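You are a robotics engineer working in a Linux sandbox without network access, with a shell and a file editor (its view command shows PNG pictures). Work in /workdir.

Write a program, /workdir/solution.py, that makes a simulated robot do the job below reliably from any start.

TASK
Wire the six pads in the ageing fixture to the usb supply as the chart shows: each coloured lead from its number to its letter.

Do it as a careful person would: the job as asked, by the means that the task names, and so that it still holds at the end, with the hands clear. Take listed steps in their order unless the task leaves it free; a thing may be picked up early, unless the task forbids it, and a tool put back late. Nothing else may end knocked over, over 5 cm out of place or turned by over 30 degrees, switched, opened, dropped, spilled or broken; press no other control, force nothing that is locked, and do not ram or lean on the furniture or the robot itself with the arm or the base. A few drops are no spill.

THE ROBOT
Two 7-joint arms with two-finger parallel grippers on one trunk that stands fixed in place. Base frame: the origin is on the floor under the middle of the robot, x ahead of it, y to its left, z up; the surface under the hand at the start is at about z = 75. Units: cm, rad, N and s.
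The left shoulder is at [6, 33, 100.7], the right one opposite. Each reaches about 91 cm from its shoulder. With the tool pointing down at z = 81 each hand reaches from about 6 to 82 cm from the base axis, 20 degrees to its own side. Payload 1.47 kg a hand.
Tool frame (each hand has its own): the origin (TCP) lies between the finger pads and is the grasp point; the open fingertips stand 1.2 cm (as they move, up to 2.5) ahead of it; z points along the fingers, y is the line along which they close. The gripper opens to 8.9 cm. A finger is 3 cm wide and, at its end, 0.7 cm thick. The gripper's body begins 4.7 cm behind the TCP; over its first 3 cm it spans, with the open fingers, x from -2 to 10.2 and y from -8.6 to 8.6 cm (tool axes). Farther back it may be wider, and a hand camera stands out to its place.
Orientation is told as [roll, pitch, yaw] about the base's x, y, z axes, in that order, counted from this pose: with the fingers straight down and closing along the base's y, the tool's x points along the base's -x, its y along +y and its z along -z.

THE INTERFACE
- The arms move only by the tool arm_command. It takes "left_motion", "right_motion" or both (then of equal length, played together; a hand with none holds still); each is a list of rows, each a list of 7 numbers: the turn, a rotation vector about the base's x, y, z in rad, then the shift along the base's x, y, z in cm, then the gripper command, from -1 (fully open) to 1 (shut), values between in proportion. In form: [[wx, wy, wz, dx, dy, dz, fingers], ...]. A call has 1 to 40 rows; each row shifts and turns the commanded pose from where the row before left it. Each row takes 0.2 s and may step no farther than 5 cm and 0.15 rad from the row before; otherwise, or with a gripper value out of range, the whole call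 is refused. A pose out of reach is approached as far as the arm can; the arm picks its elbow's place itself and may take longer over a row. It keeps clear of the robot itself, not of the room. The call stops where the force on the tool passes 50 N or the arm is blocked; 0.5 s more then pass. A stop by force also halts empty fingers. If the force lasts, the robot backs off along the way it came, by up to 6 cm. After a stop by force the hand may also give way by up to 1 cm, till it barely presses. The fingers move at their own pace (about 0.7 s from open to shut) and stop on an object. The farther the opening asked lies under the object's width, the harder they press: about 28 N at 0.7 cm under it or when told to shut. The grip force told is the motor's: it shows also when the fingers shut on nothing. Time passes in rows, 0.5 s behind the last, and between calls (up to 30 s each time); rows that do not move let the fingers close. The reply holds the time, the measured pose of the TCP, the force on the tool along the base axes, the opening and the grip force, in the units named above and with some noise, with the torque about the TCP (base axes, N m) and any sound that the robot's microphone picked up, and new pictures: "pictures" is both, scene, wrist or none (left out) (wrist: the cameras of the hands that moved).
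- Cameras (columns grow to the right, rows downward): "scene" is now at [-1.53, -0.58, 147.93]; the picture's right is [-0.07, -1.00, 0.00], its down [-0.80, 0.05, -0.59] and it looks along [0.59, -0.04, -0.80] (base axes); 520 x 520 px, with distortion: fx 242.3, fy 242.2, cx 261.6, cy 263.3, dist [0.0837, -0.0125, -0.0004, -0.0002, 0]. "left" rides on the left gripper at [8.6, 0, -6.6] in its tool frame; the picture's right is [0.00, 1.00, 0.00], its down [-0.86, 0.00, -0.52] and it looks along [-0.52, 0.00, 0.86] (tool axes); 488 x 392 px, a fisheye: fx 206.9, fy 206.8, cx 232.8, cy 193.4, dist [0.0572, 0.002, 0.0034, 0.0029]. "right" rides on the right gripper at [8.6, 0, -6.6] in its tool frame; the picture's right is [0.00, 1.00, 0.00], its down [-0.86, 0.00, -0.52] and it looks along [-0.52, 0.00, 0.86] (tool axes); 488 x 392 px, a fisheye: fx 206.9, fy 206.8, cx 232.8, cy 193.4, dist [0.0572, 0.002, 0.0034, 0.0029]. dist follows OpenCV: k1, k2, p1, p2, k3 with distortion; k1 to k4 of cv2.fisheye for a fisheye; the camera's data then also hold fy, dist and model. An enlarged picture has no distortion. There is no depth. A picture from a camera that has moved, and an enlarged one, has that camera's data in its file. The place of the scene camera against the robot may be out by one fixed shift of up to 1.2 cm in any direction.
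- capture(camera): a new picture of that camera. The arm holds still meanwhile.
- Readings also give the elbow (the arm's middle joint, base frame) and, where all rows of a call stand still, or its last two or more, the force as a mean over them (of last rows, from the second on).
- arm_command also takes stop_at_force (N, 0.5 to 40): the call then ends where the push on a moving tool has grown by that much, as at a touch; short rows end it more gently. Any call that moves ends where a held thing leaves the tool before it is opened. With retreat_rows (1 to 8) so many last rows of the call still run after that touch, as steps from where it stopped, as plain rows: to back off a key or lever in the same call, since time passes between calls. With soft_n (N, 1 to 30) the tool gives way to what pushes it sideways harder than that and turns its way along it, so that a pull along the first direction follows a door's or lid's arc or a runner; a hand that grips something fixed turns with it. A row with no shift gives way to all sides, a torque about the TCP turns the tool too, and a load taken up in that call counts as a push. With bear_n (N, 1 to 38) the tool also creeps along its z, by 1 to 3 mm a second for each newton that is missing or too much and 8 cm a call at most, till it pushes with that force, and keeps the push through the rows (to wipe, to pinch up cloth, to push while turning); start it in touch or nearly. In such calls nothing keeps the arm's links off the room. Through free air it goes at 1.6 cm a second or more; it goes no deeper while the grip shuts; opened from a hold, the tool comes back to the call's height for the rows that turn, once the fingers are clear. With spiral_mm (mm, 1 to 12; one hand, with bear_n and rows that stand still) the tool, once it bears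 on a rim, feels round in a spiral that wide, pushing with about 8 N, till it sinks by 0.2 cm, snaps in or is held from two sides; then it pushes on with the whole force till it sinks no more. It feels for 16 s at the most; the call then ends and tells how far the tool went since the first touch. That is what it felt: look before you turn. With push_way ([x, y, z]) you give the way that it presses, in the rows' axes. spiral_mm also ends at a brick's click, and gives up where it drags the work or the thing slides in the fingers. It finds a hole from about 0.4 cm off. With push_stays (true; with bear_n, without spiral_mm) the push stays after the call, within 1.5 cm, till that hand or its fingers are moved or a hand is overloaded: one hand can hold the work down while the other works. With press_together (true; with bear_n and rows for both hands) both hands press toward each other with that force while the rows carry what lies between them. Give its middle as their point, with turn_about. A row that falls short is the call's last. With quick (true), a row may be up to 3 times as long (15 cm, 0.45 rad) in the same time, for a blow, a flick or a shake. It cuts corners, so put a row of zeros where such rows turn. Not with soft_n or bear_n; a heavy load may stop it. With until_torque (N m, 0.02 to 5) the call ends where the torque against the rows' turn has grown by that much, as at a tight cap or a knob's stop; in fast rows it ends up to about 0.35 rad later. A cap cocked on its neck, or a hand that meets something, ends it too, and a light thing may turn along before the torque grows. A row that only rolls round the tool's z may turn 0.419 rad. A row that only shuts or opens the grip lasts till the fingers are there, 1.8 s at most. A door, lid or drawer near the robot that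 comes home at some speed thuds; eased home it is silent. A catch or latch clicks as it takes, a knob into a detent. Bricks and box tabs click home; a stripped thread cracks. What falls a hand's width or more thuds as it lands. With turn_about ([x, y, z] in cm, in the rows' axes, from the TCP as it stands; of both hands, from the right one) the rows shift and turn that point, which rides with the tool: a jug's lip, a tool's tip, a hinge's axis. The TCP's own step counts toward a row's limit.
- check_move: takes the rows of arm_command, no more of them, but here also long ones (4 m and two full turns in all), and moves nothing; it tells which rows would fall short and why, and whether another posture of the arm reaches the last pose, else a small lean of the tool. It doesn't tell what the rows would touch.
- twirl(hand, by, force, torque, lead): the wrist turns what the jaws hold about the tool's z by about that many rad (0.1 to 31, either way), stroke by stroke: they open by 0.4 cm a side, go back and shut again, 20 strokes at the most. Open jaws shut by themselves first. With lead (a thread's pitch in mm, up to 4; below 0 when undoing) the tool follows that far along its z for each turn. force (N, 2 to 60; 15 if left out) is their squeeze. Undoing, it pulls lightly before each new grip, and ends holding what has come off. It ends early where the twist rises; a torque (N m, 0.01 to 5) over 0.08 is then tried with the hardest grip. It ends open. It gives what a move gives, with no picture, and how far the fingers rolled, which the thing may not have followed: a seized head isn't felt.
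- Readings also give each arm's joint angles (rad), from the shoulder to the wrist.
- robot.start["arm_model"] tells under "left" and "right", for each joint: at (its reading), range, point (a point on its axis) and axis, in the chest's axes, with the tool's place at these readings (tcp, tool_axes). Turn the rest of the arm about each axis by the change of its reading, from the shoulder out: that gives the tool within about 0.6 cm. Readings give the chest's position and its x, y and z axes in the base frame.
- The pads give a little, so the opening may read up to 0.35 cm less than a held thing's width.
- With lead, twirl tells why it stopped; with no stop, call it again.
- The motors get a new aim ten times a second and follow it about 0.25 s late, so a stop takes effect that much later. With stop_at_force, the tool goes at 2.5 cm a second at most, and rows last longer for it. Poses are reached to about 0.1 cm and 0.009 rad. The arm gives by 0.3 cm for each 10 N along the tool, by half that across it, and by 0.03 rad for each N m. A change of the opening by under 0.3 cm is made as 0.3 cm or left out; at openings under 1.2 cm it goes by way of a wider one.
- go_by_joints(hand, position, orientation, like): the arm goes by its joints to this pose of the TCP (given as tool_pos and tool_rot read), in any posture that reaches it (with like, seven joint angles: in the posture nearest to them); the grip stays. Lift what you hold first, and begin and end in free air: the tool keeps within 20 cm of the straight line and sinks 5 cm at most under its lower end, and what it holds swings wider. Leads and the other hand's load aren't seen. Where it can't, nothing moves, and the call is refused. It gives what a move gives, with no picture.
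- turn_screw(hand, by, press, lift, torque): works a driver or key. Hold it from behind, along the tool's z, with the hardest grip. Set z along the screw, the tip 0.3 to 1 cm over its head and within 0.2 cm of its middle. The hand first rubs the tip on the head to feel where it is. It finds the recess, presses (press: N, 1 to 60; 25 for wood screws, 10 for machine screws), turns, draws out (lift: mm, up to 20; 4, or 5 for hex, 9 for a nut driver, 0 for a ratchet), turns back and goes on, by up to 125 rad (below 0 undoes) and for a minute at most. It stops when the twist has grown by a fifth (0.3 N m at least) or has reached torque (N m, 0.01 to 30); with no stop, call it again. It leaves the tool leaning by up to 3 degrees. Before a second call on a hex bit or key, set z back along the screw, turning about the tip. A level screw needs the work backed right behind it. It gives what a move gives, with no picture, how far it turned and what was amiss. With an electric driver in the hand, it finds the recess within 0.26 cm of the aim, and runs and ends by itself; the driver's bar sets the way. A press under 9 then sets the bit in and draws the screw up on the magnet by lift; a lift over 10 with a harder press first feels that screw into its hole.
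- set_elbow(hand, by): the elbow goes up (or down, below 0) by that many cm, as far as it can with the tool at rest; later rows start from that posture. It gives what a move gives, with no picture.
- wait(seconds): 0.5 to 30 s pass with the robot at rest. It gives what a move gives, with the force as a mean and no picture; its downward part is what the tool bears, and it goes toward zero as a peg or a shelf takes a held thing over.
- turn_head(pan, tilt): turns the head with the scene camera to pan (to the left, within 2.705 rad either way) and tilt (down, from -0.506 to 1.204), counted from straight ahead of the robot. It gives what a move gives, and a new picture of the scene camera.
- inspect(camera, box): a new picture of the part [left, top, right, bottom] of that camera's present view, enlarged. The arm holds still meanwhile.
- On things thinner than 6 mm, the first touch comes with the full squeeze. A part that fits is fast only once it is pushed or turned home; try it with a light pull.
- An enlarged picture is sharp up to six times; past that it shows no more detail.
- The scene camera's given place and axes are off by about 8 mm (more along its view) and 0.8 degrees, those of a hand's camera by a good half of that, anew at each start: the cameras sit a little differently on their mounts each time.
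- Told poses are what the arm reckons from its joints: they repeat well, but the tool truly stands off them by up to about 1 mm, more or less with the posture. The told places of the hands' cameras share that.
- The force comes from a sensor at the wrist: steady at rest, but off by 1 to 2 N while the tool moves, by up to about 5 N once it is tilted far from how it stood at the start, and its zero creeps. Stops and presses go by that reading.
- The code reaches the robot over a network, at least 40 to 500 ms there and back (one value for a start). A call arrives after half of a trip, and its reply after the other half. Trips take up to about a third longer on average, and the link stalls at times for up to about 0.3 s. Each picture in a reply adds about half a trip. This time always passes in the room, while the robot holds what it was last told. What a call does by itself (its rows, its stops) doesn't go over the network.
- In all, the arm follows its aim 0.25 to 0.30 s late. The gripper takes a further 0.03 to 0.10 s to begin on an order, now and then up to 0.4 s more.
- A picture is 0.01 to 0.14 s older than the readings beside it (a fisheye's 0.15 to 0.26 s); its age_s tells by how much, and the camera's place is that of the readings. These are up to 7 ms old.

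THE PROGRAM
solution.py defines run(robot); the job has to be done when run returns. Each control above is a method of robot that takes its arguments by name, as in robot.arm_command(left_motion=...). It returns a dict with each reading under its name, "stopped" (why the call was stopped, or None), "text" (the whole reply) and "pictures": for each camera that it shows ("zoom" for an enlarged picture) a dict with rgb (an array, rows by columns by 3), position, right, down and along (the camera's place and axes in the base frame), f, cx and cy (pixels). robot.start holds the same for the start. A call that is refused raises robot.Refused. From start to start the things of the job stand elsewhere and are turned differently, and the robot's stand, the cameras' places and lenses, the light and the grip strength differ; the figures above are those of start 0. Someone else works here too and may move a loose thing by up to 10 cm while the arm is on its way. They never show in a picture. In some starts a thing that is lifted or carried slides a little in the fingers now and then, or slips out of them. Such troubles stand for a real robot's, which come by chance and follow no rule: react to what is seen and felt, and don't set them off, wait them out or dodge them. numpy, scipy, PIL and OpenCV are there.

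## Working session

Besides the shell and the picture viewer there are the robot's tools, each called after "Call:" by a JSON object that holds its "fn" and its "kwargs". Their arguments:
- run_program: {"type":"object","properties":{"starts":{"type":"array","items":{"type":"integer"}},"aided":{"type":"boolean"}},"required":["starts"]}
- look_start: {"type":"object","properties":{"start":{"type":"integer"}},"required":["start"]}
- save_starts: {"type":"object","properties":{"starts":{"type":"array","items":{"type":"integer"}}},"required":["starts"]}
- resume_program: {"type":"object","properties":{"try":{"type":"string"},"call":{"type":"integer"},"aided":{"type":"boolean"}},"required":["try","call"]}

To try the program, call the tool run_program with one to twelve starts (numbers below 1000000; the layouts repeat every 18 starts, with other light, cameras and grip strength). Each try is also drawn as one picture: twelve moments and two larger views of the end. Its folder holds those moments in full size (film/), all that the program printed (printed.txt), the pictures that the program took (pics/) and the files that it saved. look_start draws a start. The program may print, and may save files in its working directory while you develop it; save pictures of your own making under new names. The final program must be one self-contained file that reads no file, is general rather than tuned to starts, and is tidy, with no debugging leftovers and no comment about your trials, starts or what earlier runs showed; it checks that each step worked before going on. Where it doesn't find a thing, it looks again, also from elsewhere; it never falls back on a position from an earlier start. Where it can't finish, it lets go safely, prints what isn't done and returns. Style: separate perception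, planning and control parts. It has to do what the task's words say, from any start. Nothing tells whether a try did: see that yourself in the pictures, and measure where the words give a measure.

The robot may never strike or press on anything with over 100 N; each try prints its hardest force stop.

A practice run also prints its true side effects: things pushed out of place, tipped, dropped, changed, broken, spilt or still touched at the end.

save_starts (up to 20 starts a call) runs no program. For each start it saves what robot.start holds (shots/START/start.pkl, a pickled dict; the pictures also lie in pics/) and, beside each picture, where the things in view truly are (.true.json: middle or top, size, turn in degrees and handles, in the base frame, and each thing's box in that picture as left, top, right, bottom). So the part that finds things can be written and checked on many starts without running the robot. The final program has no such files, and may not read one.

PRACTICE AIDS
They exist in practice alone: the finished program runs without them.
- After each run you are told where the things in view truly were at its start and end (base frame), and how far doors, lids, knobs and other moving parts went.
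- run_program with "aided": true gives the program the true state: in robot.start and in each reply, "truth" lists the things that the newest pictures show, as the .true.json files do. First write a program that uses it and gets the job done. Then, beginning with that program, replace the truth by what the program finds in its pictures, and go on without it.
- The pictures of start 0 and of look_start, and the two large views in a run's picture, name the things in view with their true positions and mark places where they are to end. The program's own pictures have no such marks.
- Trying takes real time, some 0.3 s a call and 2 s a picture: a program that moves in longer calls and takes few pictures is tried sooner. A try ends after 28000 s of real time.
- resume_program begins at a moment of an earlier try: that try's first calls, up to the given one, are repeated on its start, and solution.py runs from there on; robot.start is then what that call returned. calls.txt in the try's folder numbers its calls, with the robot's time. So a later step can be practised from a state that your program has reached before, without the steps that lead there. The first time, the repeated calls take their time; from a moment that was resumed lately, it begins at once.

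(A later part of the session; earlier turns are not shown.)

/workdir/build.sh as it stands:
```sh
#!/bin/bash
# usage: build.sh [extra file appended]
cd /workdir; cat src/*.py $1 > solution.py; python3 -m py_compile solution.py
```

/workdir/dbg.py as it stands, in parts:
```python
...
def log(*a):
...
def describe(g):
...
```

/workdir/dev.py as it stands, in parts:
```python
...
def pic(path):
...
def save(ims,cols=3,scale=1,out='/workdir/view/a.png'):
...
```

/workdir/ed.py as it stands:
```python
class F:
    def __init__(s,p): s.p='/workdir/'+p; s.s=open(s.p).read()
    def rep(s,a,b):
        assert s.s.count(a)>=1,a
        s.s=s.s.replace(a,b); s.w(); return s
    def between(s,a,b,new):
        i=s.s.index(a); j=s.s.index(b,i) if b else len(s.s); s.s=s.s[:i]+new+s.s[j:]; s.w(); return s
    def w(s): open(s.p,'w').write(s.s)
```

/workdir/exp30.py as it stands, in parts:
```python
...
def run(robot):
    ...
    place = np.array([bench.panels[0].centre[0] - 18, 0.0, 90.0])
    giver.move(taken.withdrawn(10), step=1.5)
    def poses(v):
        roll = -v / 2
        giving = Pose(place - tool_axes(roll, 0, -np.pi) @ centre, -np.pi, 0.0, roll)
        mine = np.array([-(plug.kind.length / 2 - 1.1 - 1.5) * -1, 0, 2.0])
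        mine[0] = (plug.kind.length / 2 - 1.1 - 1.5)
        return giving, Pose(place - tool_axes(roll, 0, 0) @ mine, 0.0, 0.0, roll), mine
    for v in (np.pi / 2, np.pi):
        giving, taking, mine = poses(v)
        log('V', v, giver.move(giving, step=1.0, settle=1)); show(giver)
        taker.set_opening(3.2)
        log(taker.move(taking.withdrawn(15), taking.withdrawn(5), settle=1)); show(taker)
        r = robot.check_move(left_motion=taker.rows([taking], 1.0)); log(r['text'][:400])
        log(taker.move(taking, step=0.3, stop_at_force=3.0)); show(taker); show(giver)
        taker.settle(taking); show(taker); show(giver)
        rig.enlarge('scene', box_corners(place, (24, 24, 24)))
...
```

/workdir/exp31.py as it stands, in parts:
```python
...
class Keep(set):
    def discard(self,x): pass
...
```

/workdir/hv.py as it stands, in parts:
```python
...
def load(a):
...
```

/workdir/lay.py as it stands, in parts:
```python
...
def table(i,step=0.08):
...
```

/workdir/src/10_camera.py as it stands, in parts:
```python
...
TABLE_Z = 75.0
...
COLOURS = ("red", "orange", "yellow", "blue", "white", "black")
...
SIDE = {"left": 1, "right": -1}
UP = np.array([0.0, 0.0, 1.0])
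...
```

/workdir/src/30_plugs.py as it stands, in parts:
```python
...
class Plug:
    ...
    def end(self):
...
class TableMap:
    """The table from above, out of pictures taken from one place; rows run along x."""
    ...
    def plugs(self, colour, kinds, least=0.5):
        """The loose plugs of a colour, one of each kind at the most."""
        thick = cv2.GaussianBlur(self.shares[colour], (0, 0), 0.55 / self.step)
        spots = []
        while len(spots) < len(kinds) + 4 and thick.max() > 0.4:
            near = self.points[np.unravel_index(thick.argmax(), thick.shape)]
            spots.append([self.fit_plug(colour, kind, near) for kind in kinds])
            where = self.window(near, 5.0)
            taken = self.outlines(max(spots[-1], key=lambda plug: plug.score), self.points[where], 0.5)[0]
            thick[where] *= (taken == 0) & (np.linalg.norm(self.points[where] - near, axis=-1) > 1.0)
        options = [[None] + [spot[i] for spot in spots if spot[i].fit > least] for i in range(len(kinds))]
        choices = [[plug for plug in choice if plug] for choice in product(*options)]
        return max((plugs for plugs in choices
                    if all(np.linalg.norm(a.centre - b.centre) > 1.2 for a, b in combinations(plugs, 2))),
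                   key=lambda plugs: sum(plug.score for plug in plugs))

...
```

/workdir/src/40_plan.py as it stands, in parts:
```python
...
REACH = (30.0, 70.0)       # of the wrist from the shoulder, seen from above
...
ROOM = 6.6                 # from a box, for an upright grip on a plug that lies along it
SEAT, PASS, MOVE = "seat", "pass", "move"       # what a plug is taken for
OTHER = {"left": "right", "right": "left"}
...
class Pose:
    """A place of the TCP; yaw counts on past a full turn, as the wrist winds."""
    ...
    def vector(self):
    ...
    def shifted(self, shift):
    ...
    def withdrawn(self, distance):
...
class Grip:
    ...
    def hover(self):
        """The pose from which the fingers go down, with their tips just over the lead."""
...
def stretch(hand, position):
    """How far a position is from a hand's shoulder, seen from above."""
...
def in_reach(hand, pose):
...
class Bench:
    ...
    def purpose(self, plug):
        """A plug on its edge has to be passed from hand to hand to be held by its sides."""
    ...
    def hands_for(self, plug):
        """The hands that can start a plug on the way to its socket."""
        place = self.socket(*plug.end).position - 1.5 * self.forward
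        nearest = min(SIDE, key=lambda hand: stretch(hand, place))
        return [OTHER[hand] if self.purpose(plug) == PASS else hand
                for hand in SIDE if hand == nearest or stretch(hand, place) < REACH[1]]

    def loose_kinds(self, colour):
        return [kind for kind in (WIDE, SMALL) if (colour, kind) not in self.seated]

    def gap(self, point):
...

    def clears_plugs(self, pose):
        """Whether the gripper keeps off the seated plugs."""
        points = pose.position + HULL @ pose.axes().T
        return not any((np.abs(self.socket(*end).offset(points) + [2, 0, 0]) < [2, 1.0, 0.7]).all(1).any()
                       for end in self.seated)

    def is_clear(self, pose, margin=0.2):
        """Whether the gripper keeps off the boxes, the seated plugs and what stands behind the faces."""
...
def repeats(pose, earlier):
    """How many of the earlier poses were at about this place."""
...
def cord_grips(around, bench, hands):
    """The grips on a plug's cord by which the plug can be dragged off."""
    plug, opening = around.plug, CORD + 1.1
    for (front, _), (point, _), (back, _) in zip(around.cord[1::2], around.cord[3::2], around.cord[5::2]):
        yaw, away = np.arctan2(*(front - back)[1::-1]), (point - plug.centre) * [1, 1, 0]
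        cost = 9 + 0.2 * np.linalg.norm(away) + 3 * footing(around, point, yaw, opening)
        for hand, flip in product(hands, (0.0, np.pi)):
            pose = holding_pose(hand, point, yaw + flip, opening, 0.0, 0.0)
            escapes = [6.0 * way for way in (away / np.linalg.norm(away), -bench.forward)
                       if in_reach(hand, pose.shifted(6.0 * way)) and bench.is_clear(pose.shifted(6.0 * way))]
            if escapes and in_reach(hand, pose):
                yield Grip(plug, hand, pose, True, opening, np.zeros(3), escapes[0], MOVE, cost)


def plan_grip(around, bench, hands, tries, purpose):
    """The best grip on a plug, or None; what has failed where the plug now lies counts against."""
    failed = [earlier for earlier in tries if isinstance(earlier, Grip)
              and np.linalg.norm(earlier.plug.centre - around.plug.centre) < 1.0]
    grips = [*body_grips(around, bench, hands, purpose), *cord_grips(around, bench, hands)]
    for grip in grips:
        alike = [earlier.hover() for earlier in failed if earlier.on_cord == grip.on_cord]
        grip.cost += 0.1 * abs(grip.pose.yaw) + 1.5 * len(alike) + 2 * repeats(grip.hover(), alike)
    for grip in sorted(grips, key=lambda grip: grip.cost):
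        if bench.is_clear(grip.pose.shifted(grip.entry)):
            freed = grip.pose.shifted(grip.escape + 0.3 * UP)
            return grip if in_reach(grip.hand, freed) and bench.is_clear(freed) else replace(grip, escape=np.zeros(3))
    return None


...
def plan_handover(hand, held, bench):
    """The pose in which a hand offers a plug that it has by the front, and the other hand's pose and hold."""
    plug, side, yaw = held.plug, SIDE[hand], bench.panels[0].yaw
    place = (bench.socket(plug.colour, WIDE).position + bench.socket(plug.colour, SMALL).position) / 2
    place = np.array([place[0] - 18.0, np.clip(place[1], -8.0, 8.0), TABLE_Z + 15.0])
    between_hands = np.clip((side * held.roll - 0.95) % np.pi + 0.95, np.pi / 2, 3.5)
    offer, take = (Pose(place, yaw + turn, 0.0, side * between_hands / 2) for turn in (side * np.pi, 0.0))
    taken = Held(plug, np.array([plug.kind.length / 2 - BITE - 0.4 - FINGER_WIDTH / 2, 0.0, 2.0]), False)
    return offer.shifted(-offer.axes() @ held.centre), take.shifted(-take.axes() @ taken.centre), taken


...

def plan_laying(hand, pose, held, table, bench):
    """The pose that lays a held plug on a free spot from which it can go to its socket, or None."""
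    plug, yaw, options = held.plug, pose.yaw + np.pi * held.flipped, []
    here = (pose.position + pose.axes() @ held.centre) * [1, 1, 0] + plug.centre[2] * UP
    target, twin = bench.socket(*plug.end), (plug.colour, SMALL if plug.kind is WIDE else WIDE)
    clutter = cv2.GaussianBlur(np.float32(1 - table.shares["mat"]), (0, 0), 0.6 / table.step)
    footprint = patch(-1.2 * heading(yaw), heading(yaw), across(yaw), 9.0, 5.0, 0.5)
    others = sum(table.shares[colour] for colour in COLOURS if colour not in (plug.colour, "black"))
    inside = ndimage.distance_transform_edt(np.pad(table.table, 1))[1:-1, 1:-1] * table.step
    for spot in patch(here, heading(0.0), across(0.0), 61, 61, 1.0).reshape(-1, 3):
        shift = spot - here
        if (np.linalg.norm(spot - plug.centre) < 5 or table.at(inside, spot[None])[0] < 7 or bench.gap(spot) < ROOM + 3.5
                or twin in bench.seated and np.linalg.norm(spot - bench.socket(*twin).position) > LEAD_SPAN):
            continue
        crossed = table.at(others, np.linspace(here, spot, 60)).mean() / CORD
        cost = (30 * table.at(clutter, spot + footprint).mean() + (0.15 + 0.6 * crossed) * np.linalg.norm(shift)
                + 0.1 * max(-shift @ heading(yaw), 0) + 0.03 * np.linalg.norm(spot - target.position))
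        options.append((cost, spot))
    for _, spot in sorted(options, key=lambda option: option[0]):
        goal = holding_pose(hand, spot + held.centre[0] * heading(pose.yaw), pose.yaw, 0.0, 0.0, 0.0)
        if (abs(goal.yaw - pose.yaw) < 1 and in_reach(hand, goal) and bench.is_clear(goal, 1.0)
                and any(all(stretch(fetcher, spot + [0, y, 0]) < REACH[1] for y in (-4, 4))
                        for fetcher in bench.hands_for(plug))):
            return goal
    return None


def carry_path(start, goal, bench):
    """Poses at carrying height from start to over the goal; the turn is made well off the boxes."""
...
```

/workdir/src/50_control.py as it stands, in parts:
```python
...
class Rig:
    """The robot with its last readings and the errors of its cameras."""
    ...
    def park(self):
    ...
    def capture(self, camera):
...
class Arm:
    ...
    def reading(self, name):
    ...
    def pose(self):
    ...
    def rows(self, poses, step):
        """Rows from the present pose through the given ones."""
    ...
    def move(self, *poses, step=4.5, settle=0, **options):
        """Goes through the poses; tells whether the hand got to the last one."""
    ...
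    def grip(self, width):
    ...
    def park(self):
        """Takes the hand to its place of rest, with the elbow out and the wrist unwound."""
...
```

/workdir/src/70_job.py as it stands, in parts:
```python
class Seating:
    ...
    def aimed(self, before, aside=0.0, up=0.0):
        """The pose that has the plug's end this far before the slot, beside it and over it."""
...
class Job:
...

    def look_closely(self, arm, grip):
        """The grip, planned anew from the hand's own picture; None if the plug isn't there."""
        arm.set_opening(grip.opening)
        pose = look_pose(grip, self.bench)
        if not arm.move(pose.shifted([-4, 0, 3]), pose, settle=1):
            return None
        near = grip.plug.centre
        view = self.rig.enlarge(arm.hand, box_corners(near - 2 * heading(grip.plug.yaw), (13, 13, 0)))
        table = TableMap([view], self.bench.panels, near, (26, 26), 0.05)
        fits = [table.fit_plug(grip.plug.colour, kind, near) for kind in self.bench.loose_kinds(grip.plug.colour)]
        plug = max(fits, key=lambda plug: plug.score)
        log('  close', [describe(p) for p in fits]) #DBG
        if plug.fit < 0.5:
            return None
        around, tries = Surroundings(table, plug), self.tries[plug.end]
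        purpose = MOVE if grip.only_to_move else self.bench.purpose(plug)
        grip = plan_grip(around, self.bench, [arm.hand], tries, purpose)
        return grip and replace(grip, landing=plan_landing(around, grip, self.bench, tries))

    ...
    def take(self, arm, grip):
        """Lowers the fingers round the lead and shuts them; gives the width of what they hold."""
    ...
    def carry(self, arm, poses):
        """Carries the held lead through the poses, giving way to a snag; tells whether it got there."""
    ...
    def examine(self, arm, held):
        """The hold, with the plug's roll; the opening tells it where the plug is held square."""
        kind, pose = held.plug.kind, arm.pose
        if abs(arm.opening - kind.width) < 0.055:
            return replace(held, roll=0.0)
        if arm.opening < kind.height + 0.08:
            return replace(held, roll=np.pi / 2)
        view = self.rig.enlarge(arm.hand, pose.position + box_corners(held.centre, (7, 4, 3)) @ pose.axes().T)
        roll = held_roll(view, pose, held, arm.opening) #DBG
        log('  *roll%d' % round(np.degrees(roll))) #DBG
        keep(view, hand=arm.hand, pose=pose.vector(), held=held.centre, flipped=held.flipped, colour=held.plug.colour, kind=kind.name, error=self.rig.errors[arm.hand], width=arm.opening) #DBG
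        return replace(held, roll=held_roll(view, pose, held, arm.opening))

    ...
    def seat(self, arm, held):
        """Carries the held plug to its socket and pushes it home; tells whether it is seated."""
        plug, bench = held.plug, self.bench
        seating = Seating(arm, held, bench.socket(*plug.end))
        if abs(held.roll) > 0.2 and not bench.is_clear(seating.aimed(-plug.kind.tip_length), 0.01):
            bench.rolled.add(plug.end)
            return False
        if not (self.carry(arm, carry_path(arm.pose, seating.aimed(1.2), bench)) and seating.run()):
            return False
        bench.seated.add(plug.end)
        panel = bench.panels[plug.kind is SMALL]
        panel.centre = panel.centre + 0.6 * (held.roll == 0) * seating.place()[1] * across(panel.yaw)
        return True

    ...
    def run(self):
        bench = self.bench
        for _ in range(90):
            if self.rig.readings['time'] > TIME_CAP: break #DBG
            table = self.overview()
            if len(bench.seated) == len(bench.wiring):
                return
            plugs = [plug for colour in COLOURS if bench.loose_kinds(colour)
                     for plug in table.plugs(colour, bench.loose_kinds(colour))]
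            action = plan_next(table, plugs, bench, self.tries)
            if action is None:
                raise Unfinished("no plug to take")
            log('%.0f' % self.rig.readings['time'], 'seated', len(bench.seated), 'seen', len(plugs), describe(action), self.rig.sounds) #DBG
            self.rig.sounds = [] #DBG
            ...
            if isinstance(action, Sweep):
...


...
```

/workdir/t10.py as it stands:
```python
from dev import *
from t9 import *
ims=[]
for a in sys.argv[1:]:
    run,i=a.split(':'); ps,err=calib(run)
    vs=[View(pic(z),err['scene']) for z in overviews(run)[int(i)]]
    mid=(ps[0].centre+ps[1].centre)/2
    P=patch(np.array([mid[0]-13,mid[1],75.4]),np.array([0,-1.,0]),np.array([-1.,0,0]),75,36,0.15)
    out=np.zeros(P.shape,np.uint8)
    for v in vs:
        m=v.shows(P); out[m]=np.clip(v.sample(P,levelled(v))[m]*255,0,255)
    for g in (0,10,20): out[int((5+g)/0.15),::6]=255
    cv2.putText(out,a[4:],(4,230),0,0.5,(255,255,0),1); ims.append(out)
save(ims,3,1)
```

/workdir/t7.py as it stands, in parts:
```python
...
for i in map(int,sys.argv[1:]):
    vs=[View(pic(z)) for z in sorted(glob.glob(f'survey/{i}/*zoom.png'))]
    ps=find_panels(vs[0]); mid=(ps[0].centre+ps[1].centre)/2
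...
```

Call:
{"fn": "run_program", "kwargs": {"starts": [0,11]}}

```text
start 0: the program ran to its end; ended at 775 s after 298 calls; force stops 0; side effects: none; picture: runs/021_start0/film.png
truly, at the start (base frame, cm): red test lead middle [50.3, 7.9, 75.2]; wide red plug middle [52.2, -7.4, 75.4], turned -168.0 degrees; small red plug middle [56.3, -6.5, 75.4], turned -168.0 degrees; yellow test lead middle [35.0, -20.1, 75.2]; wide yellow plug middle [37.8, -4.8, 75.4], turned -18.0 degrees; small yellow plug middle [41.8, -6.1, 75.4], turned -18.0 degrees; blue test lead middle [57.2, -34.3, 75.2]; wide blue plug middle [54.6, -19.9, 75.4], turned 18.0 degrees; small blue plug middle [58.6, -18.6, 75.4], turned 18.0 degrees; white test lead middle [53.9, 22.0, 75.2]; wide white plug middle [54.0, 6.5, 75.4], turned -172.0 degrees; small white plug middle [58.2, 7.1, 75.4], turned -172.0 degrees; black test lead middle [37.7, 21.1, 75.2]; wide black plug middle [39.7, 5.7, 75.4], turned -165.0 degrees; small black plug middle [43.8, 6.8, 75.4], turned -165.0 degrees; orange test lead middle [40.1, -28.9, 75.2]
truly, at the end (base frame, cm): red test lead middle [49.2, 13.7, 76.7]; wide red plug middle [62.1, 21.8, 79.2], turned 90.0 degrees; small red plug middle [55.2, -3.0, 75.4], turned -161.0 degrees; yellow test lead middle [40.1, 2.3, 75.4]; wide yellow plug middle [40.5, 21.1, 75.7], turned -66.0 degrees; small yellow plug middle [43.5, 4.4, 75.4], turned 63.0 degrees; blue test lead middle [57.2, -34.3, 75.2]; wide blue plug middle [54.6, -19.9, 75.4], turned 18.0 degrees; small blue plug middle [58.6, -18.6, 75.4], turned 18.0 degrees; white test lead middle [53.9, 22.0, 75.2]; wide white plug middle [54.0, 6.5, 75.4], turned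 -172.0 degrees; small white plug middle [58.2, 7.1, 75.4], turned -172.0 degrees; black test lead middle [38.4, 6.9, 75.3]; wide black plug middle [51.8, -9.7, 75.4], turned -113.0 degrees; small black plug middle [43.9, 7.1, 75.4], turned -172.0 degrees; orange test lead middle [44.9, -15.5, 76.4]
no plug to take
seated 2 actions 8 probes 2 pops 0

start 11: the program ran to its end; ended at 777 s after 361 calls; force stops 0; side effects: bi black lead wide on the floor; bi black lead small on the floor; picture: runs/021_start11/film.png
truly, at the start (base frame, cm): red test lead middle [37.2, 25.6, 75.2]; wide red plug middle [41.3, 10.8, 75.4], turned -157.0 degrees; small red plug middle [45.2, 12.4, 75.4], turned -157.0 degrees; yellow test lead middle [33.6, -13.9, 75.2]; wide yellow plug middle [30.2, 1.2, 75.4], turned 6.0 degrees; small yellow plug middle [34.4, 1.5, 75.4], turned 5.0 degrees; blue test lead middle [52.1, -17.0, 75.2]; wide blue plug middle [48.9, -2.7, 75.4], turned 20.0 degrees; small blue plug middle [52.8, -1.2, 75.4], turned 20.0 degrees; white test lead middle [49.1, 21.4, 75.2]; wide white plug middle [49.5, 5.9, 75.4], turned -171.0 degrees; small white plug middle [53.6, 6.5, 75.4], turned -171.0 degrees; black test lead middle [25.2, 25.1, 71.9]; wide black plug middle [31.2, 11.9, 75.5], turned -146.0 degrees; small black plug middle [34.5, 14.4, 75.5], turned -144.0 degrees; orange test lead middle [36.4, -21.7, 75.3]
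truly, at the end (base frame, cm): red test lead middle [40.9, 24.9, 76.9]; wide red plug middle [57.1, 26.8, 79.2], turned 90.0 degrees; small red plug middle [46.6, 11.5, 75.6], turned -144.0 degrees; yellow test lead middle [30.1, 2.9, 75.2]; wide yellow plug middle [39.7, 13.7, 75.4], turned -72.0 degrees; small yellow plug middle [43.9, 10.5, 75.4], turned -69.0 degrees; blue test lead middle [45.4, 4.9, 76.1]; wide blue plug middle [57.1, 17.8, 79.3], turned 90.0 degrees; small blue plug middle [57.4, 0.3, 75.4], turned -21.0 degrees; white test lead middle [49.1, 21.4, 75.2]; wide white plug middle [49.5, 5.9, 75.4], turned -171.0 degrees; small white plug middle [53.6, 6.5, 75.4], turned -171.0 degrees; black test lead middle [20.5, 24.9, 0.2]; wide black plug middle [33.7, 38.5, 0.4], turned -27.0 degrees; small black plug middle [3.4, 33.7, 0.4], turned 76.0 degrees; orange test lead middle [45.4, -8.6, 76.8]
no plug to take
seated 4 actions 10 probes 4 pops 0
```

```bash
cd /workdir; for s in 0 11; do python3 sm.py 021_start$s | cut -c1-220; done
```

```text
0 58 0+12 wyellow 37,-4 l MOVE CORD off-4.2 y73 esc6.0  => g0.32
1 101 0+12 wblack 39,5 l MOVE CORD off-4.2 y105 esc6.0  => g0.32
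2 144 0+12 wred 52,-7 r PASS off2.2 y-258  => g1.63 *fake-0.50 expect29 PASSED1.88 *roll28 t-0.13 p S19 
3 268 1+11 worange 41,-13 r PASS off2.2 y-104 L[0. 0.] => g1.63 *fake0.50 expect-21 PASSED3.59 laid(52 -9 0.15)
4 352 1+11 worange 49,-9 r MOVE in-1 y25 L[0. 0.] => g1.63 laid(49 -5 0.21)
5 415 1+11 sorange 46,-14 l PASS off2.1 y273  => g1.27 *fake-0.35 expect-20 PASSED1.48 *roll-20 t0.09 p S19 
6 543 2+10 wyellow 36,-5 r PASS off2.2 y-108  => g1.63 *fake-0.70 expect40 PASSED1.81 laid(40 23 1.09)
7 662 2+10 wblack 38,11 l PASS off2.2 y122  => g1.63 *fake-0.20 expect-11 PASSED1.77 *roll-12 laid(51 -9 0.05)
0 42 0+12 wyellow 30,1 l MOVE CORD off-4.2 y96 esc6.0  => g0.32
1 77 0+12 wblack 31,11 r MOVE CORD off-4.2 y-55 esc6.0 L[0. 0.] => g0.24 !!['thud'] None !!['thud'] None
2 112 0+10 wred 41,10 r PASS off2.2 y-246  => g1.64 *fake-0.50 expect29 PASSED1.88 *roll30 t0.20 p S19 [-0.05 0.14]
3 216 1+9 worange 38,-6 r PASS off2.2 y-101  => g1.64 *fake0.50 expect-21 PASSED3.6 laid(45 -1 0.20)
4 288 1+9 worange 42,-1 r PASS off2.2 y-177 L[0. 0.] => g1.64 *fake-0.35 expect20 PASSED1.83 *roll20 t0.15 p S19 
5 388 2+8 sorange 42,-6 l PASS off2.1 y228 L[ 1. -0.] => g1.27 *fake-0.70 expect-40 PASSED1.48 *roll-48 t-0.09 p S20 [0.10 0.15]
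6 489 3+7 syellow 34,0 r PASS off2.0 y-90  => g1.32 *fake-0.20 expect11 PASSED1.4 *roll6 laid(41 7 0.11)
7 586 3+7 syellow 42,8 l PASS off2.1 y174 L[ 1.7 -1. ] => ld0.14 entry
8 611 3+7 wblue 49,-3 r PASS off2.2 y-69  => g1.64 *fake-0.50 expect29 PASSED1.88 *roll30 t-0.02 p S19 [-0.02 0.16]
9 706 4+6 wyellow 29,0 r PASS off2.2 y-119  => g1.64 *fake0.50 expect-21 PASSED3.6 laid(42 14 0.30)
```

```bash
cd /workdir
for a in 0:543 0:662 11:489; do awk -v t=${a#*:} '$1==t&&$2=="seated"{f=1} f&&/\*passed/{g=1} g{print; if(++n>5) exit}' runs/021_start${a%:*}/log.txt | cut -c1-130; done; python3 - <<'EOF'
import json,glob
for i in range(18):
    th={}
    for c in ['scene','left','right']:
        for t in json.load(open(f'/workdir/shots/{i}/pics/000_{c}.true.json'))['things']: th[t['name']]=t
    print(i,[(n.split()[0],[round(v) for v in t.get('middle')]) for n,t in th.items() if 'lead' in n and t.get('middle')[2]<75.1],'minx %.0f'%min(t['middle'][0] for n,t in th.items() if 'plug' in n),end=' | ')
EOF
python3 t10.py 021_start11:0 021_start11:1 021_start11:2; ls runs/021_start11/film | head -3
```

```text
  *passed 605s [44.26, 4.86, 90.73, -1.22, 0.0, 0.01] F [2.9, 2.9, 0.3] w 1.81 27.6 
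  carried 620s [44.3, 4.88, 90.72, -0.0, 0.01, 0.01] F [0.9, 0.5, -0.5] w 0.91 27.8 
  carried 624s [44.3, 4.82, 84.0, 0.0, 0.0, 0.01] F [0.9, 0.2, -0.6] w 0.91 27.4 
  carried 636s [51.91, 15.36, 84.06, 0.98, -0.02, 0.1] F [-1.3, -0.9, -4.2] w 0.91 28.2 
  carried 640s [51.9, 15.33, 83.98, 0.01, 0.0, 0.1] F [1.1, 0.2, -0.5] w 0.91 27.6 
  carried 647s [39.79, 23.15, 83.99, -0.0, 0.0, 0.1] F [1.0, 0.1, -0.7] w 0.91 28.1 
  *passed 719s [44.22, -9.96, 90.2, 1.47, -0.0, -0.0] F [0.3, 0.2, -1.4] w 1.77 28.2 
  carried 734s [44.25, -10.06, 90.25, -0.0, -0.0, -0.01] F [0.5, -0.3, -0.5] w 1.77 28.0 
  *roll-12
  carried 738s [44.13, -9.96, 83.94, -0.0, 0.0, -0.0] F [0.1, 0.2, -0.1] w 1.77 28.2 
  carried 748s [55.6, 2.53, 83.97, -0.18, -0.0, -0.01] F [-0.3, 0.2, -0.2] w 1.77 27.8 
  carried 750s [55.62, 2.5, 84.01, -0.0, -0.0, -0.01] F [0.1, 0.2, -0.2] w 1.77 27.7 
  *passed 532s [39.04, 10.0, 90.22, -1.48, 0.0, 0.01] F [3.8, -2.2, 0.5] w 1.4 27.6 
  carried 546s [39.03, 9.97, 90.14, -0.01, 0.0, 0.01] F [0.1, -0.4, 0.5] w 1.36 27.7 
  *roll6
  carried 550s [38.99, 9.96, 84.07, 0.0, 0.0, 0.01] F [0.0, -0.5, 0.7] w 1.36 28.0 
  carried 560s [51.69, -6.31, 84.07, 0.11, 0.0, 0.01] F [-0.3, -0.4, 0.3] w 1.36 28.0 
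  carried 563s [53.43, -5.8, 84.05, 0.09, -0.01, 0.03] F [-0.1, -0.2, 0.6] w 1.36 28.4 
00_0s.png
01_25s.png
02_59s.pngTraceback (most recent call last):
  File "<stdin>", line 6, in <module>
TypeError: 'NoneType' object is not subscriptable
```

View /workdir/view/a.png

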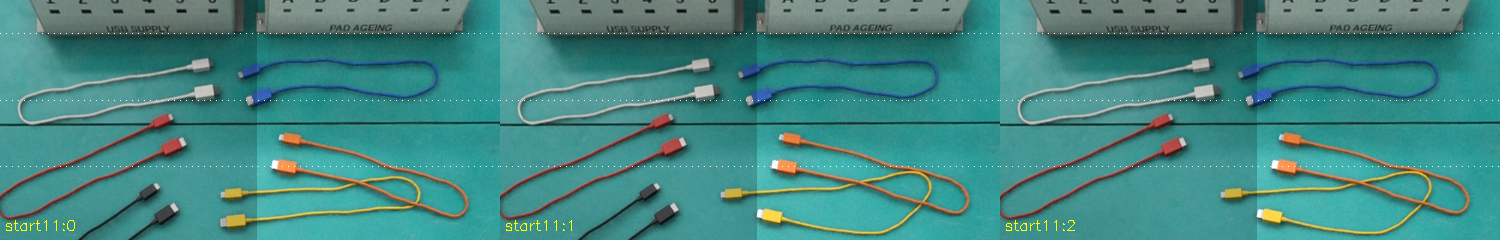

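```bash
cd /workdir && python3 - <<'EOF'
import json,glob
for i in range(18):
    th={}
    for c in ['scene','left','right']:
        for t in json.load(open(f'/workdir/shots/{i}/pics/000_{c}.true.json'))['things']: th[t['name']]=t
    th={n:t for n,t in th.items() if t.get('middle')}
    print(i,[(n.split()[0],[round(v) for v in t['middle']]) for n,t in th.items() if 'lead' in n and t['middle'][2]<75.1],'minx %.0f'%min(t['middle'][0] for n,t in th.items() if 'plug' in n),end=' | ')
EOF
echo; grep -n -E " 74[0-9]\.| 75[01]\." runs/021_start0/calls.txt | cut -c1-200 | head -5;  tail -3 runs/021_start0/calls.txt | cut -c1-200; ls runs/021_start0; python3 - <<'EOF'
from dev import *
ims=[]
for i in (11,2,7,15,16,6,8,13):
    ims.append(pic(f'survey/{i}/'+sorted(os.listdir(f'survey/{i}'))[0].split('.')[0])['rgb'][170:460,60:460] if False else pic(sorted(glob.glob(f'survey/{i}/*scene.png'))[0])['rgb'][190:450,70:450])
    cv2.putText(ims[-1],str(i),(4,16),0,0.55,(255,255,0),2)
save(ims,4,1)
EOF
```

```text
286:286 746.5 s arm_command
287:287 748.4 s arm_command
288:288 750.1 s arm_command
296 773.1 s go_by_joints
297 773.6 s inspect
298 774.3 s inspect
calls.txt
film
film.png
hand02_1.pkl
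hand05_1.pkl
hand07_1.pkl
log.txt
pics
printed.txt
solution.pyTraceback (most recent call last):
  File "<stdin>", line 7, in <module>
ValueError: min() iterable argument is empty
```

View /workdir/view/a.png

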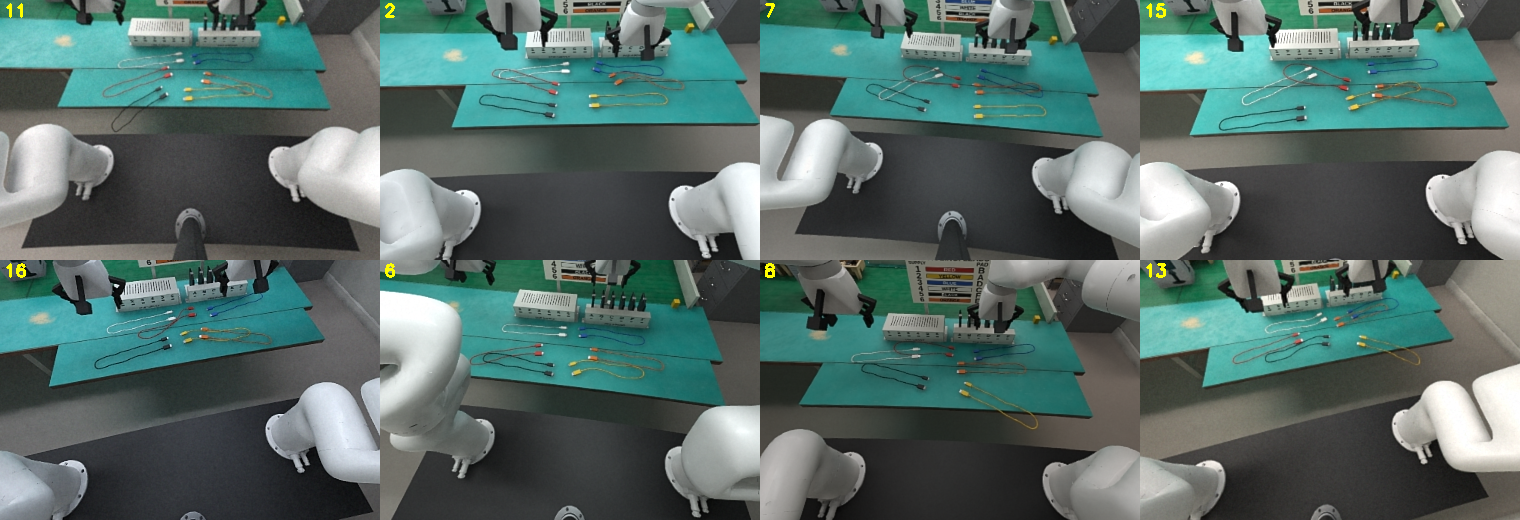

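```bash
cd /workdir && cat dbg.py > exp32.py; cat >> exp32.py <<'EOF'

def run(robot):
    rig = Rig(robot); rig.park()
    print([j['range'] for j in robot.start['arm_model']['right']['joints']] if 'joints' in robot.start['arm_model']['right'] else list(robot.start['arm_model']['right']))
    for hand,V,place,goals in (('right',2.94,(44.2,-10,90.2),[(55.6,3.8,-0.21),(60,3.8,-0.21)]),('left',2.94,(39,10,90.2),[(51.7,-6.3,0.1),(55,-6.3,0.1)]),
                               ('right',1.57,(44.2,-10,91.4),[(55.6,3.8,0),(60,3.8,0)]),('left',1.57,(39,10,91.4),[(51.7,-6.3,0),(55,-6.3,0)]),('right',0,(44.2,-10,91.4),[(55.6,3.8,-0.21),(60,3.8,-0.21)])):
        arm=rig.arms[hand]; take=Pose(np.array(place,float),0.0,0.0,-SIDE[hand]*V/2)
        arm.move(take.withdrawn(15),take); log(hand,V,arm.reading('joint angles').round(1).tolist())
        for p in [replace(take,roll=0.0),Pose(take.position*[1,1,0]+84*UP,0.0)]+[Pose(np.array([x,y,84.]),0.0,0.0,r) for x,y,r in goals]:
            t=robot.check_move(**{hand+'_motion':arm.rows([p],1.0)[:40]})['text']
            ok=arm.move(p,step=1.0); log('  ',ok,(arm.pose.vector()-p.vector()).round(2).tolist(),arm.reading('joint angles').round(1).tolist(),arm.reading('elbow').round().tolist(),'' if 'every row' in t else t[:300])
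        arm.park()
EOF
./build.sh exp32.py
```

```text
(no output)
```

Call:
{"fn": "run_program", "kwargs": {"starts": [0]}}

```text
start 0: the program ran to its end; ended at 119 s after 55 calls; force stops 0; side effects: none; picture: runs/022_start0/film.png
truly, at the start (base frame, cm): red test lead middle [50.3, 7.9, 75.2]; wide red plug middle [52.2, -7.4, 75.4], turned -168.0 degrees; small red plug middle [56.3, -6.5, 75.4], turned -168.0 degrees; yellow test lead middle [35.0, -20.1, 75.2]; wide yellow plug middle [37.8, -4.8, 75.4], turned -18.0 degrees; small yellow plug middle [41.8, -6.1, 75.4], turned -18.0 degrees; blue test lead middle [57.2, -34.3, 75.2]; wide blue plug middle [54.6, -19.9, 75.4], turned 18.0 degrees; small blue plug middle [58.6, -18.6, 75.4], turned 18.0 degrees; white test lead middle [53.9, 22.0, 75.2]; wide white plug middle [54.0, 6.5, 75.4], turned -172.0 degrees; small white plug middle [58.2, 7.1, 75.4], turned -172.0 degrees; black test lead middle [37.7, 21.1, 75.2]; wide black plug middle [39.7, 5.7, 75.4], turned -165.0 degrees; small black plug middle [43.8, 6.8, 75.4], turned -165.0 degrees; orange test lead middle [40.1, -28.9, 75.2]
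truly, at the end (base frame, cm): red test lead middle [50.3, 7.9, 75.2]; wide red plug middle [52.2, -7.4, 75.4], turned -168.0 degrees; small red plug middle [56.3, -6.5, 75.4], turned -168.0 degrees; yellow test lead middle [35.0, -20.1, 75.2]; wide yellow plug middle [37.8, -4.8, 75.4], turned -18.0 degrees; small yellow plug middle [41.8, -6.1, 75.4], turned -18.0 degrees; blue test lead middle [57.2, -34.3, 75.2]; wide blue plug middle [54.6, -19.9, 75.4], turned 18.0 degrees; small blue plug middle [58.6, -18.6, 75.4], turned 18.0 degrees; white test lead middle [53.9, 22.0, 75.2]; wide white plug middle [54.0, 6.5, 75.4], turned -172.0 degrees; small white plug middle [58.2, 7.1, 75.4], turned -172.0 degrees; black test lead middle [37.7, 21.1, 75.2]; wide black plug middle [39.7, 5.7, 75.4], turned -165.0 degrees; small black plug middle [43.8, 6.8, 75.4], turned -165.0 degrees; orange test lead middle [40.1, -28.9, 75.2]
['at', 'range', 'point', 'axis', 'slides', 'tcp', 'tool_axes']
```

```bash
cd /workdir && cut -c1-420 runs/022_start0/log.txt
```

```text
right 2.94 [1.7, -1.8, -1.8, 2.5, -0.6, 0.5, -2.9]
   True [0.12, -0.03, -0.01, -0.0, -0.01, 0.0] [2.2, -0.5, -1.5, 2.2, -0.6, 1.1, -2.1] [19.0, -42.0, 126.0] 
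   True [-0.05, -0.01, 0.03, -0.0, -0.0, 0.0] [2.4, -0.5, -1.8, 2.3, -0.7, 0.9, -2.1] [21.0, -41.0, 125.0] 
   False [-0.87, -1.15, 0.12, 0.02, 0.0, -0.0] [3.1, -1.3, -1.6, 1.3, -1.4, 1.8, -1.9] [35.0, -30.0, 107.0] right hand would fall short: row 17, 18 (row 17: joint 1 at its end (1 is at the shoulder); short by 0.5 cm and 0.0 rad; another posture of the arm reaches the last pose)
   False [-5.18, -1.15, 0.09, 0.02, 0.0, -0.0] [3.1, -1.3, -1.6, 1.3, -1.4, 1.8, -1.9] [35.0, -30.0, 107.0] right hand would fall short: row 1, 2, 3, 4, 5, 6 (row 1: joint 1 at its end (1 is at the shoulder); short by 0.8 cm and 0.0 rad; another posture of the arm reaches the last pose)
left 2.94 [1.5, -1.8, -1.9, 2.7, -0.7, 0.5, -2.9]
   True [-0.08, -0.05, -0.01, -0.0, 0.0, -0.0] [2.0, -0.6, -1.3, 2.4, -0.6, 1.1, -2.0] [17.0, 44.0, 126.0] 
   True [0.02, 0.0, 0.09, -0.0, 0.0, 0.0] [2.2, -0.5, -1.5, 2.4, -0.7, 0.9, -2.0] [18.0, 42.0, 126.0] 
   True [-0.06, -0.02, 0.13, 0.0, -0.0, 0.0] [3.1, -1.4, -1.6, 1.4, -1.4, 1.7, -1.8] [35.0, 30.0, 107.0] 
   False [-3.23, -0.03, 0.1, 0.0, -0.0, -0.0] [3.1, -1.4, -1.6, 1.4, -1.4, 1.7, -1.8] [35.0, 30.0, 106.0] left hand would fall short: row 1, 2, 3, 4 (row 1: joint 1 at its end (1 is at the shoulder); short by 0.7 cm and 0.0 rad; another posture of the arm reaches the last pose)
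right 1.57 [1.8, -0.9, -1.5, 2.5, -0.2, 0.5, -2.7]
   True [0.11, -0.08, -0.04, 0.0, -0.01, 0.0] [2.0, -0.2, -1.5, 2.2, -0.2, 0.9, -2.4] [13.0, -35.0, 130.0] 
   True [-0.02, 0.04, -0.04, -0.0, 0.0, -0.0] [2.5, -0.3, -1.9, 2.3, -0.4, 0.8, -2.3] [18.0, -36.0, 128.0] 
   True [-0.04, -0.12, 0.01, -0.0, -0.0, -0.0] [3.1, -0.9, -2.1, 1.5, -0.8, 1.2, -2.0] [31.0, -31.0, 116.0] 
   True [0.02, 0.02, 0.0, 0.0, 0.0, 0.0] [3.1, -1.2, -1.8, 1.2, -1.1, 1.4, -2.1] [34.0, -30.0, 110.0] 
left 1.57 [1.6, -0.9, -1.3, 2.7, -0.2, 0.5, -2.7]
   True [0.03, -0.12, 0.02, -0.0, -0.01, 0.01] [1.6, -0.3, -0.9, 2.4, -0.3, 0.9, -2.3] [10.0, 38.0, 130.0] 
   True [0.04, -0.07, -0.06, 0.0, -0.0, -0.0] [1.6, -0.0, -1.0, 2.5, -0.0, 0.7, -2.5] [10.0, 31.0, 130.0] 
   True [-0.06, 0.25, -0.09, 0.0, 0.01, 0.0] [1.3, 0.7, -0.8, 1.6, 0.5, 1.1, -2.8] [16.0, 13.0, 120.0] 
   True [0.05, -0.07, 0.08, 0.0, -0.0, -0.0] [1.2, 0.8, -0.7, 1.4, 0.6, 1.1, -2.8] [18.0, 12.0, 118.0] 
right 0 [2.2, -0.9, -1.4, 2.1, -0.9, 1.3, -1.9]
   True [-0.01, 0.0, 0.01, 0.0, -0.0, -0.0] [2.2, -0.9, -1.4, 2.1, -0.9, 1.3, -1.9] [24.0, -48.0, 119.0] 
   True [-0.01, -0.01, -0.01, -0.0, 0.0, 0.0] [2.3, -0.9, -1.6, 2.2, -1.0, 1.2, -1.9] [26.0, -47.0, 118.0] 
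   False [-0.9, -1.11, 0.0, 0.02, 0.0, 0.01] [3.1, -1.3, -1.6, 1.3, -1.4, 1.8, -1.9] [35.0, -30.0, 108.0] right hand would fall short: row 17, 18 (row 17: joint 1 at its end (1 is at the shoulder); short by 0.5 cm and 0.0 rad; another posture of the arm reaches the last pose)
   False [-5.22, -1.1, 0.01, 0.01, 0.0, 0.0] [3.1, -1.3, -1.6, 1.3, -1.4, 1.8, -1.9] [35.0, -30.0, 107.0] right hand would fall short: row 1, 2, 3, 4, 5, 6 (row 1: joint 1 at its end (1 is at the shoulder); short by 0.8 cm and 0.0 rad; another posture of the arm reaches the last pose)
```

```bash
cd /workdir
python3 - <<'EOF'
from ed import F
f=F('src/40_plan.py')
f.between('        return [OTHER[hand] if self.purpose(plug)','    def loose_kinds','''        if self.purpose(plug) == PASS:
            return [OTHER[nearest]]
        return [hand for hand in SIDE if hand == nearest or stretch(hand, place) < REACH[1]]

''')
f.rep('''    def clears_plugs(self, pose):''','''    def may_drag(self, plug, way):
        """Whether a plug may go that way: a lead that is loose at both ends could slide off the table."""
        return len(self.loose_kinds(plug.colour)) < 2 or self.gap(plug.centre + way) < OUTER or way @ self.forward > -0.5

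    def clears_plugs(self, pose):''')
f.rep('''SEAT, PASS, MOVE =''','''OUTER = 20.0               # from the boxes, where a lead may hang over the table's edge
SEAT, PASS, MOVE =''')
f.rep('''            escapes = [6.0 * way for way in (away / np.linalg.norm(away), -bench.forward)
                       if in_reach(hand, pose.shifted(6.0 * way)) and bench.is_clear(pose.shifted(6.0 * way))]
''','''            ways = 6.0 * np.array([away / np.linalg.norm(away), -bench.forward, bench.forward])
            escapes = [way for way in ways if bench.may_drag(plug, way)
                       and in_reach(hand, pose.shifted(way)) and bench.is_clear(pose.shifted(way))]
''')
f.rep('''            return grip if in_reach(grip.hand, freed) and bench.is_clear(freed) else replace(grip, escape=np.zeros(3))''',
'''            can_escape = in_reach(grip.hand, freed) and bench.is_clear(freed) and bench.may_drag(grip.plug, grip.escape)
            return replace(grip, escape=grip.escape * can_escape)''')
f.rep('''        grip.cost += 0.1 * abs(grip.pose.yaw) + 1.5 * len(alike) + 2 * repeats(grip.hover(), alike)''',
'''        grip.cost += (0.1 * abs(grip.pose.yaw) + 1.5 * len(alike) + 2 * repeats(grip.hover(), alike)
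                      + 0.15 * sum(earlier.hand == grip.hand for earlier in tries[1:]))''')
f.rep('np.pi / 2, 3.5)','np.pi / 2, np.pi)')
f.rep('(side * held.roll - 0.95) % np.pi + 0.95','(side * held.roll - np.pi / 4) % np.pi + np.pi / 4')
f.rep('''bench.gap(spot) < ROOM + 3.5
''','''bench.gap(spot) < ROOM + 3.5
                or not bench.may_drag(plug, spot - plug.centre)
''')
f.rep('''def plan_laying(''','''def search_poses(bench):
    """Hands and poses for a look along the table from either side."""
    middle = (bench.panels[0].centre + bench.panels[1].centre) / 2
    for aside, hand in product((0.0, 22.0), SIDE):
        position = (middle - 14.0 * bench.forward) * [1, 1, 0] + [0, SIDE[hand] * aside, TABLE_Z + 17.0]
        yield hand, Pose(position, SIDE[hand] * np.pi / 2)


def plan_laying(''')
f=F('src/70_job.py')
f.rep('if abs(arm.opening - kind.width) < 0.055:','if -0.14 < arm.opening - kind.width < 0.055:')
f.rep('''        if abs(held.roll) > 0.2 and not bench.is_clear(seating.aimed(-plug.kind.tip_length), 0.01):
            bench.rolled.add(plug.end)
            return False
        if not (self.carry(arm, carry_path(arm.pose, seating.aimed(1.2), bench)) and seating.run()):
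            return False
''','''        fits = abs(held.roll) < 0.2 or abs(held.roll) < 0.9 and bench.is_clear(seating.aimed(-plug.kind.tip_length), 0.01)
        if not (fits and self.carry(arm, carry_path(arm.pose, seating.aimed(1.2), bench)) and seating.run()):
            if abs(held.roll) > 0.2:
                bench.rolled.add(plug.end)
            return False
        bench.rolled.discard(plug.end)
''')
f.rep('''    def look_closely(''','''    def find_plugs(self, table):
        """The loose plugs; the hands' cameras look for one that is missing, once it is needed."""
        bench = self.bench
        plugs = [plug for colour in COLOURS for plug in table.plugs(colour, bench.loose_kinds(colour))]
        wanted = [end for end in bench.wiring if end not in bench.seated and end not in [plug.end for plug in plugs]
                  and (not plugs or len(bench.loose_kinds(end[0])) == 1)]
        found = []
        for hand, pose in search_poses(bench) if wanted else ():
            arm = self.rig.arms[hand]
            arm.move(pose, settle=1)
            other = TableMap([self.rig.capture(hand)], bench.panels, pose.position, (44, 44), 0.08)
            arm.park()
            found += [plug for colour, kind in wanted for plug in other.plugs(colour, [kind], 0.35)]
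            log('  *search', [describe(p) for p in found]) #DBG
            if all(any(plug.end == end and plug.fit > 0.9 for plug in found) for end in wanted):
                break
        best = {plug.end: plug for plug in sorted(found, key=lambda plug: plug.fit)}
        return plugs + list(best.values())

    def look_closely(''')
f.between('            plugs = [plug for colour in COLOURS if','            action = plan_next','''            plugs = self.find_plugs(table)
''')
F('src/30_plugs.py').rep("while len(spots) < len(kinds) + 4 and","while kinds and len(spots) < len(kinds) + 4 and")
F('src/70_job.py').rep('''        if plug.fit < 0.5:''','''        if plug.fit < 0.4:''')
EOF
./build.sh dbg.py; python3 t7.py 11
```

```text
11 7.7s 12(0) swhi:r* wwhi:r sblu:r wblu:l sred:r wred:l sora:r wora:l wbla:r sbla:r syel:l wyel:l
```

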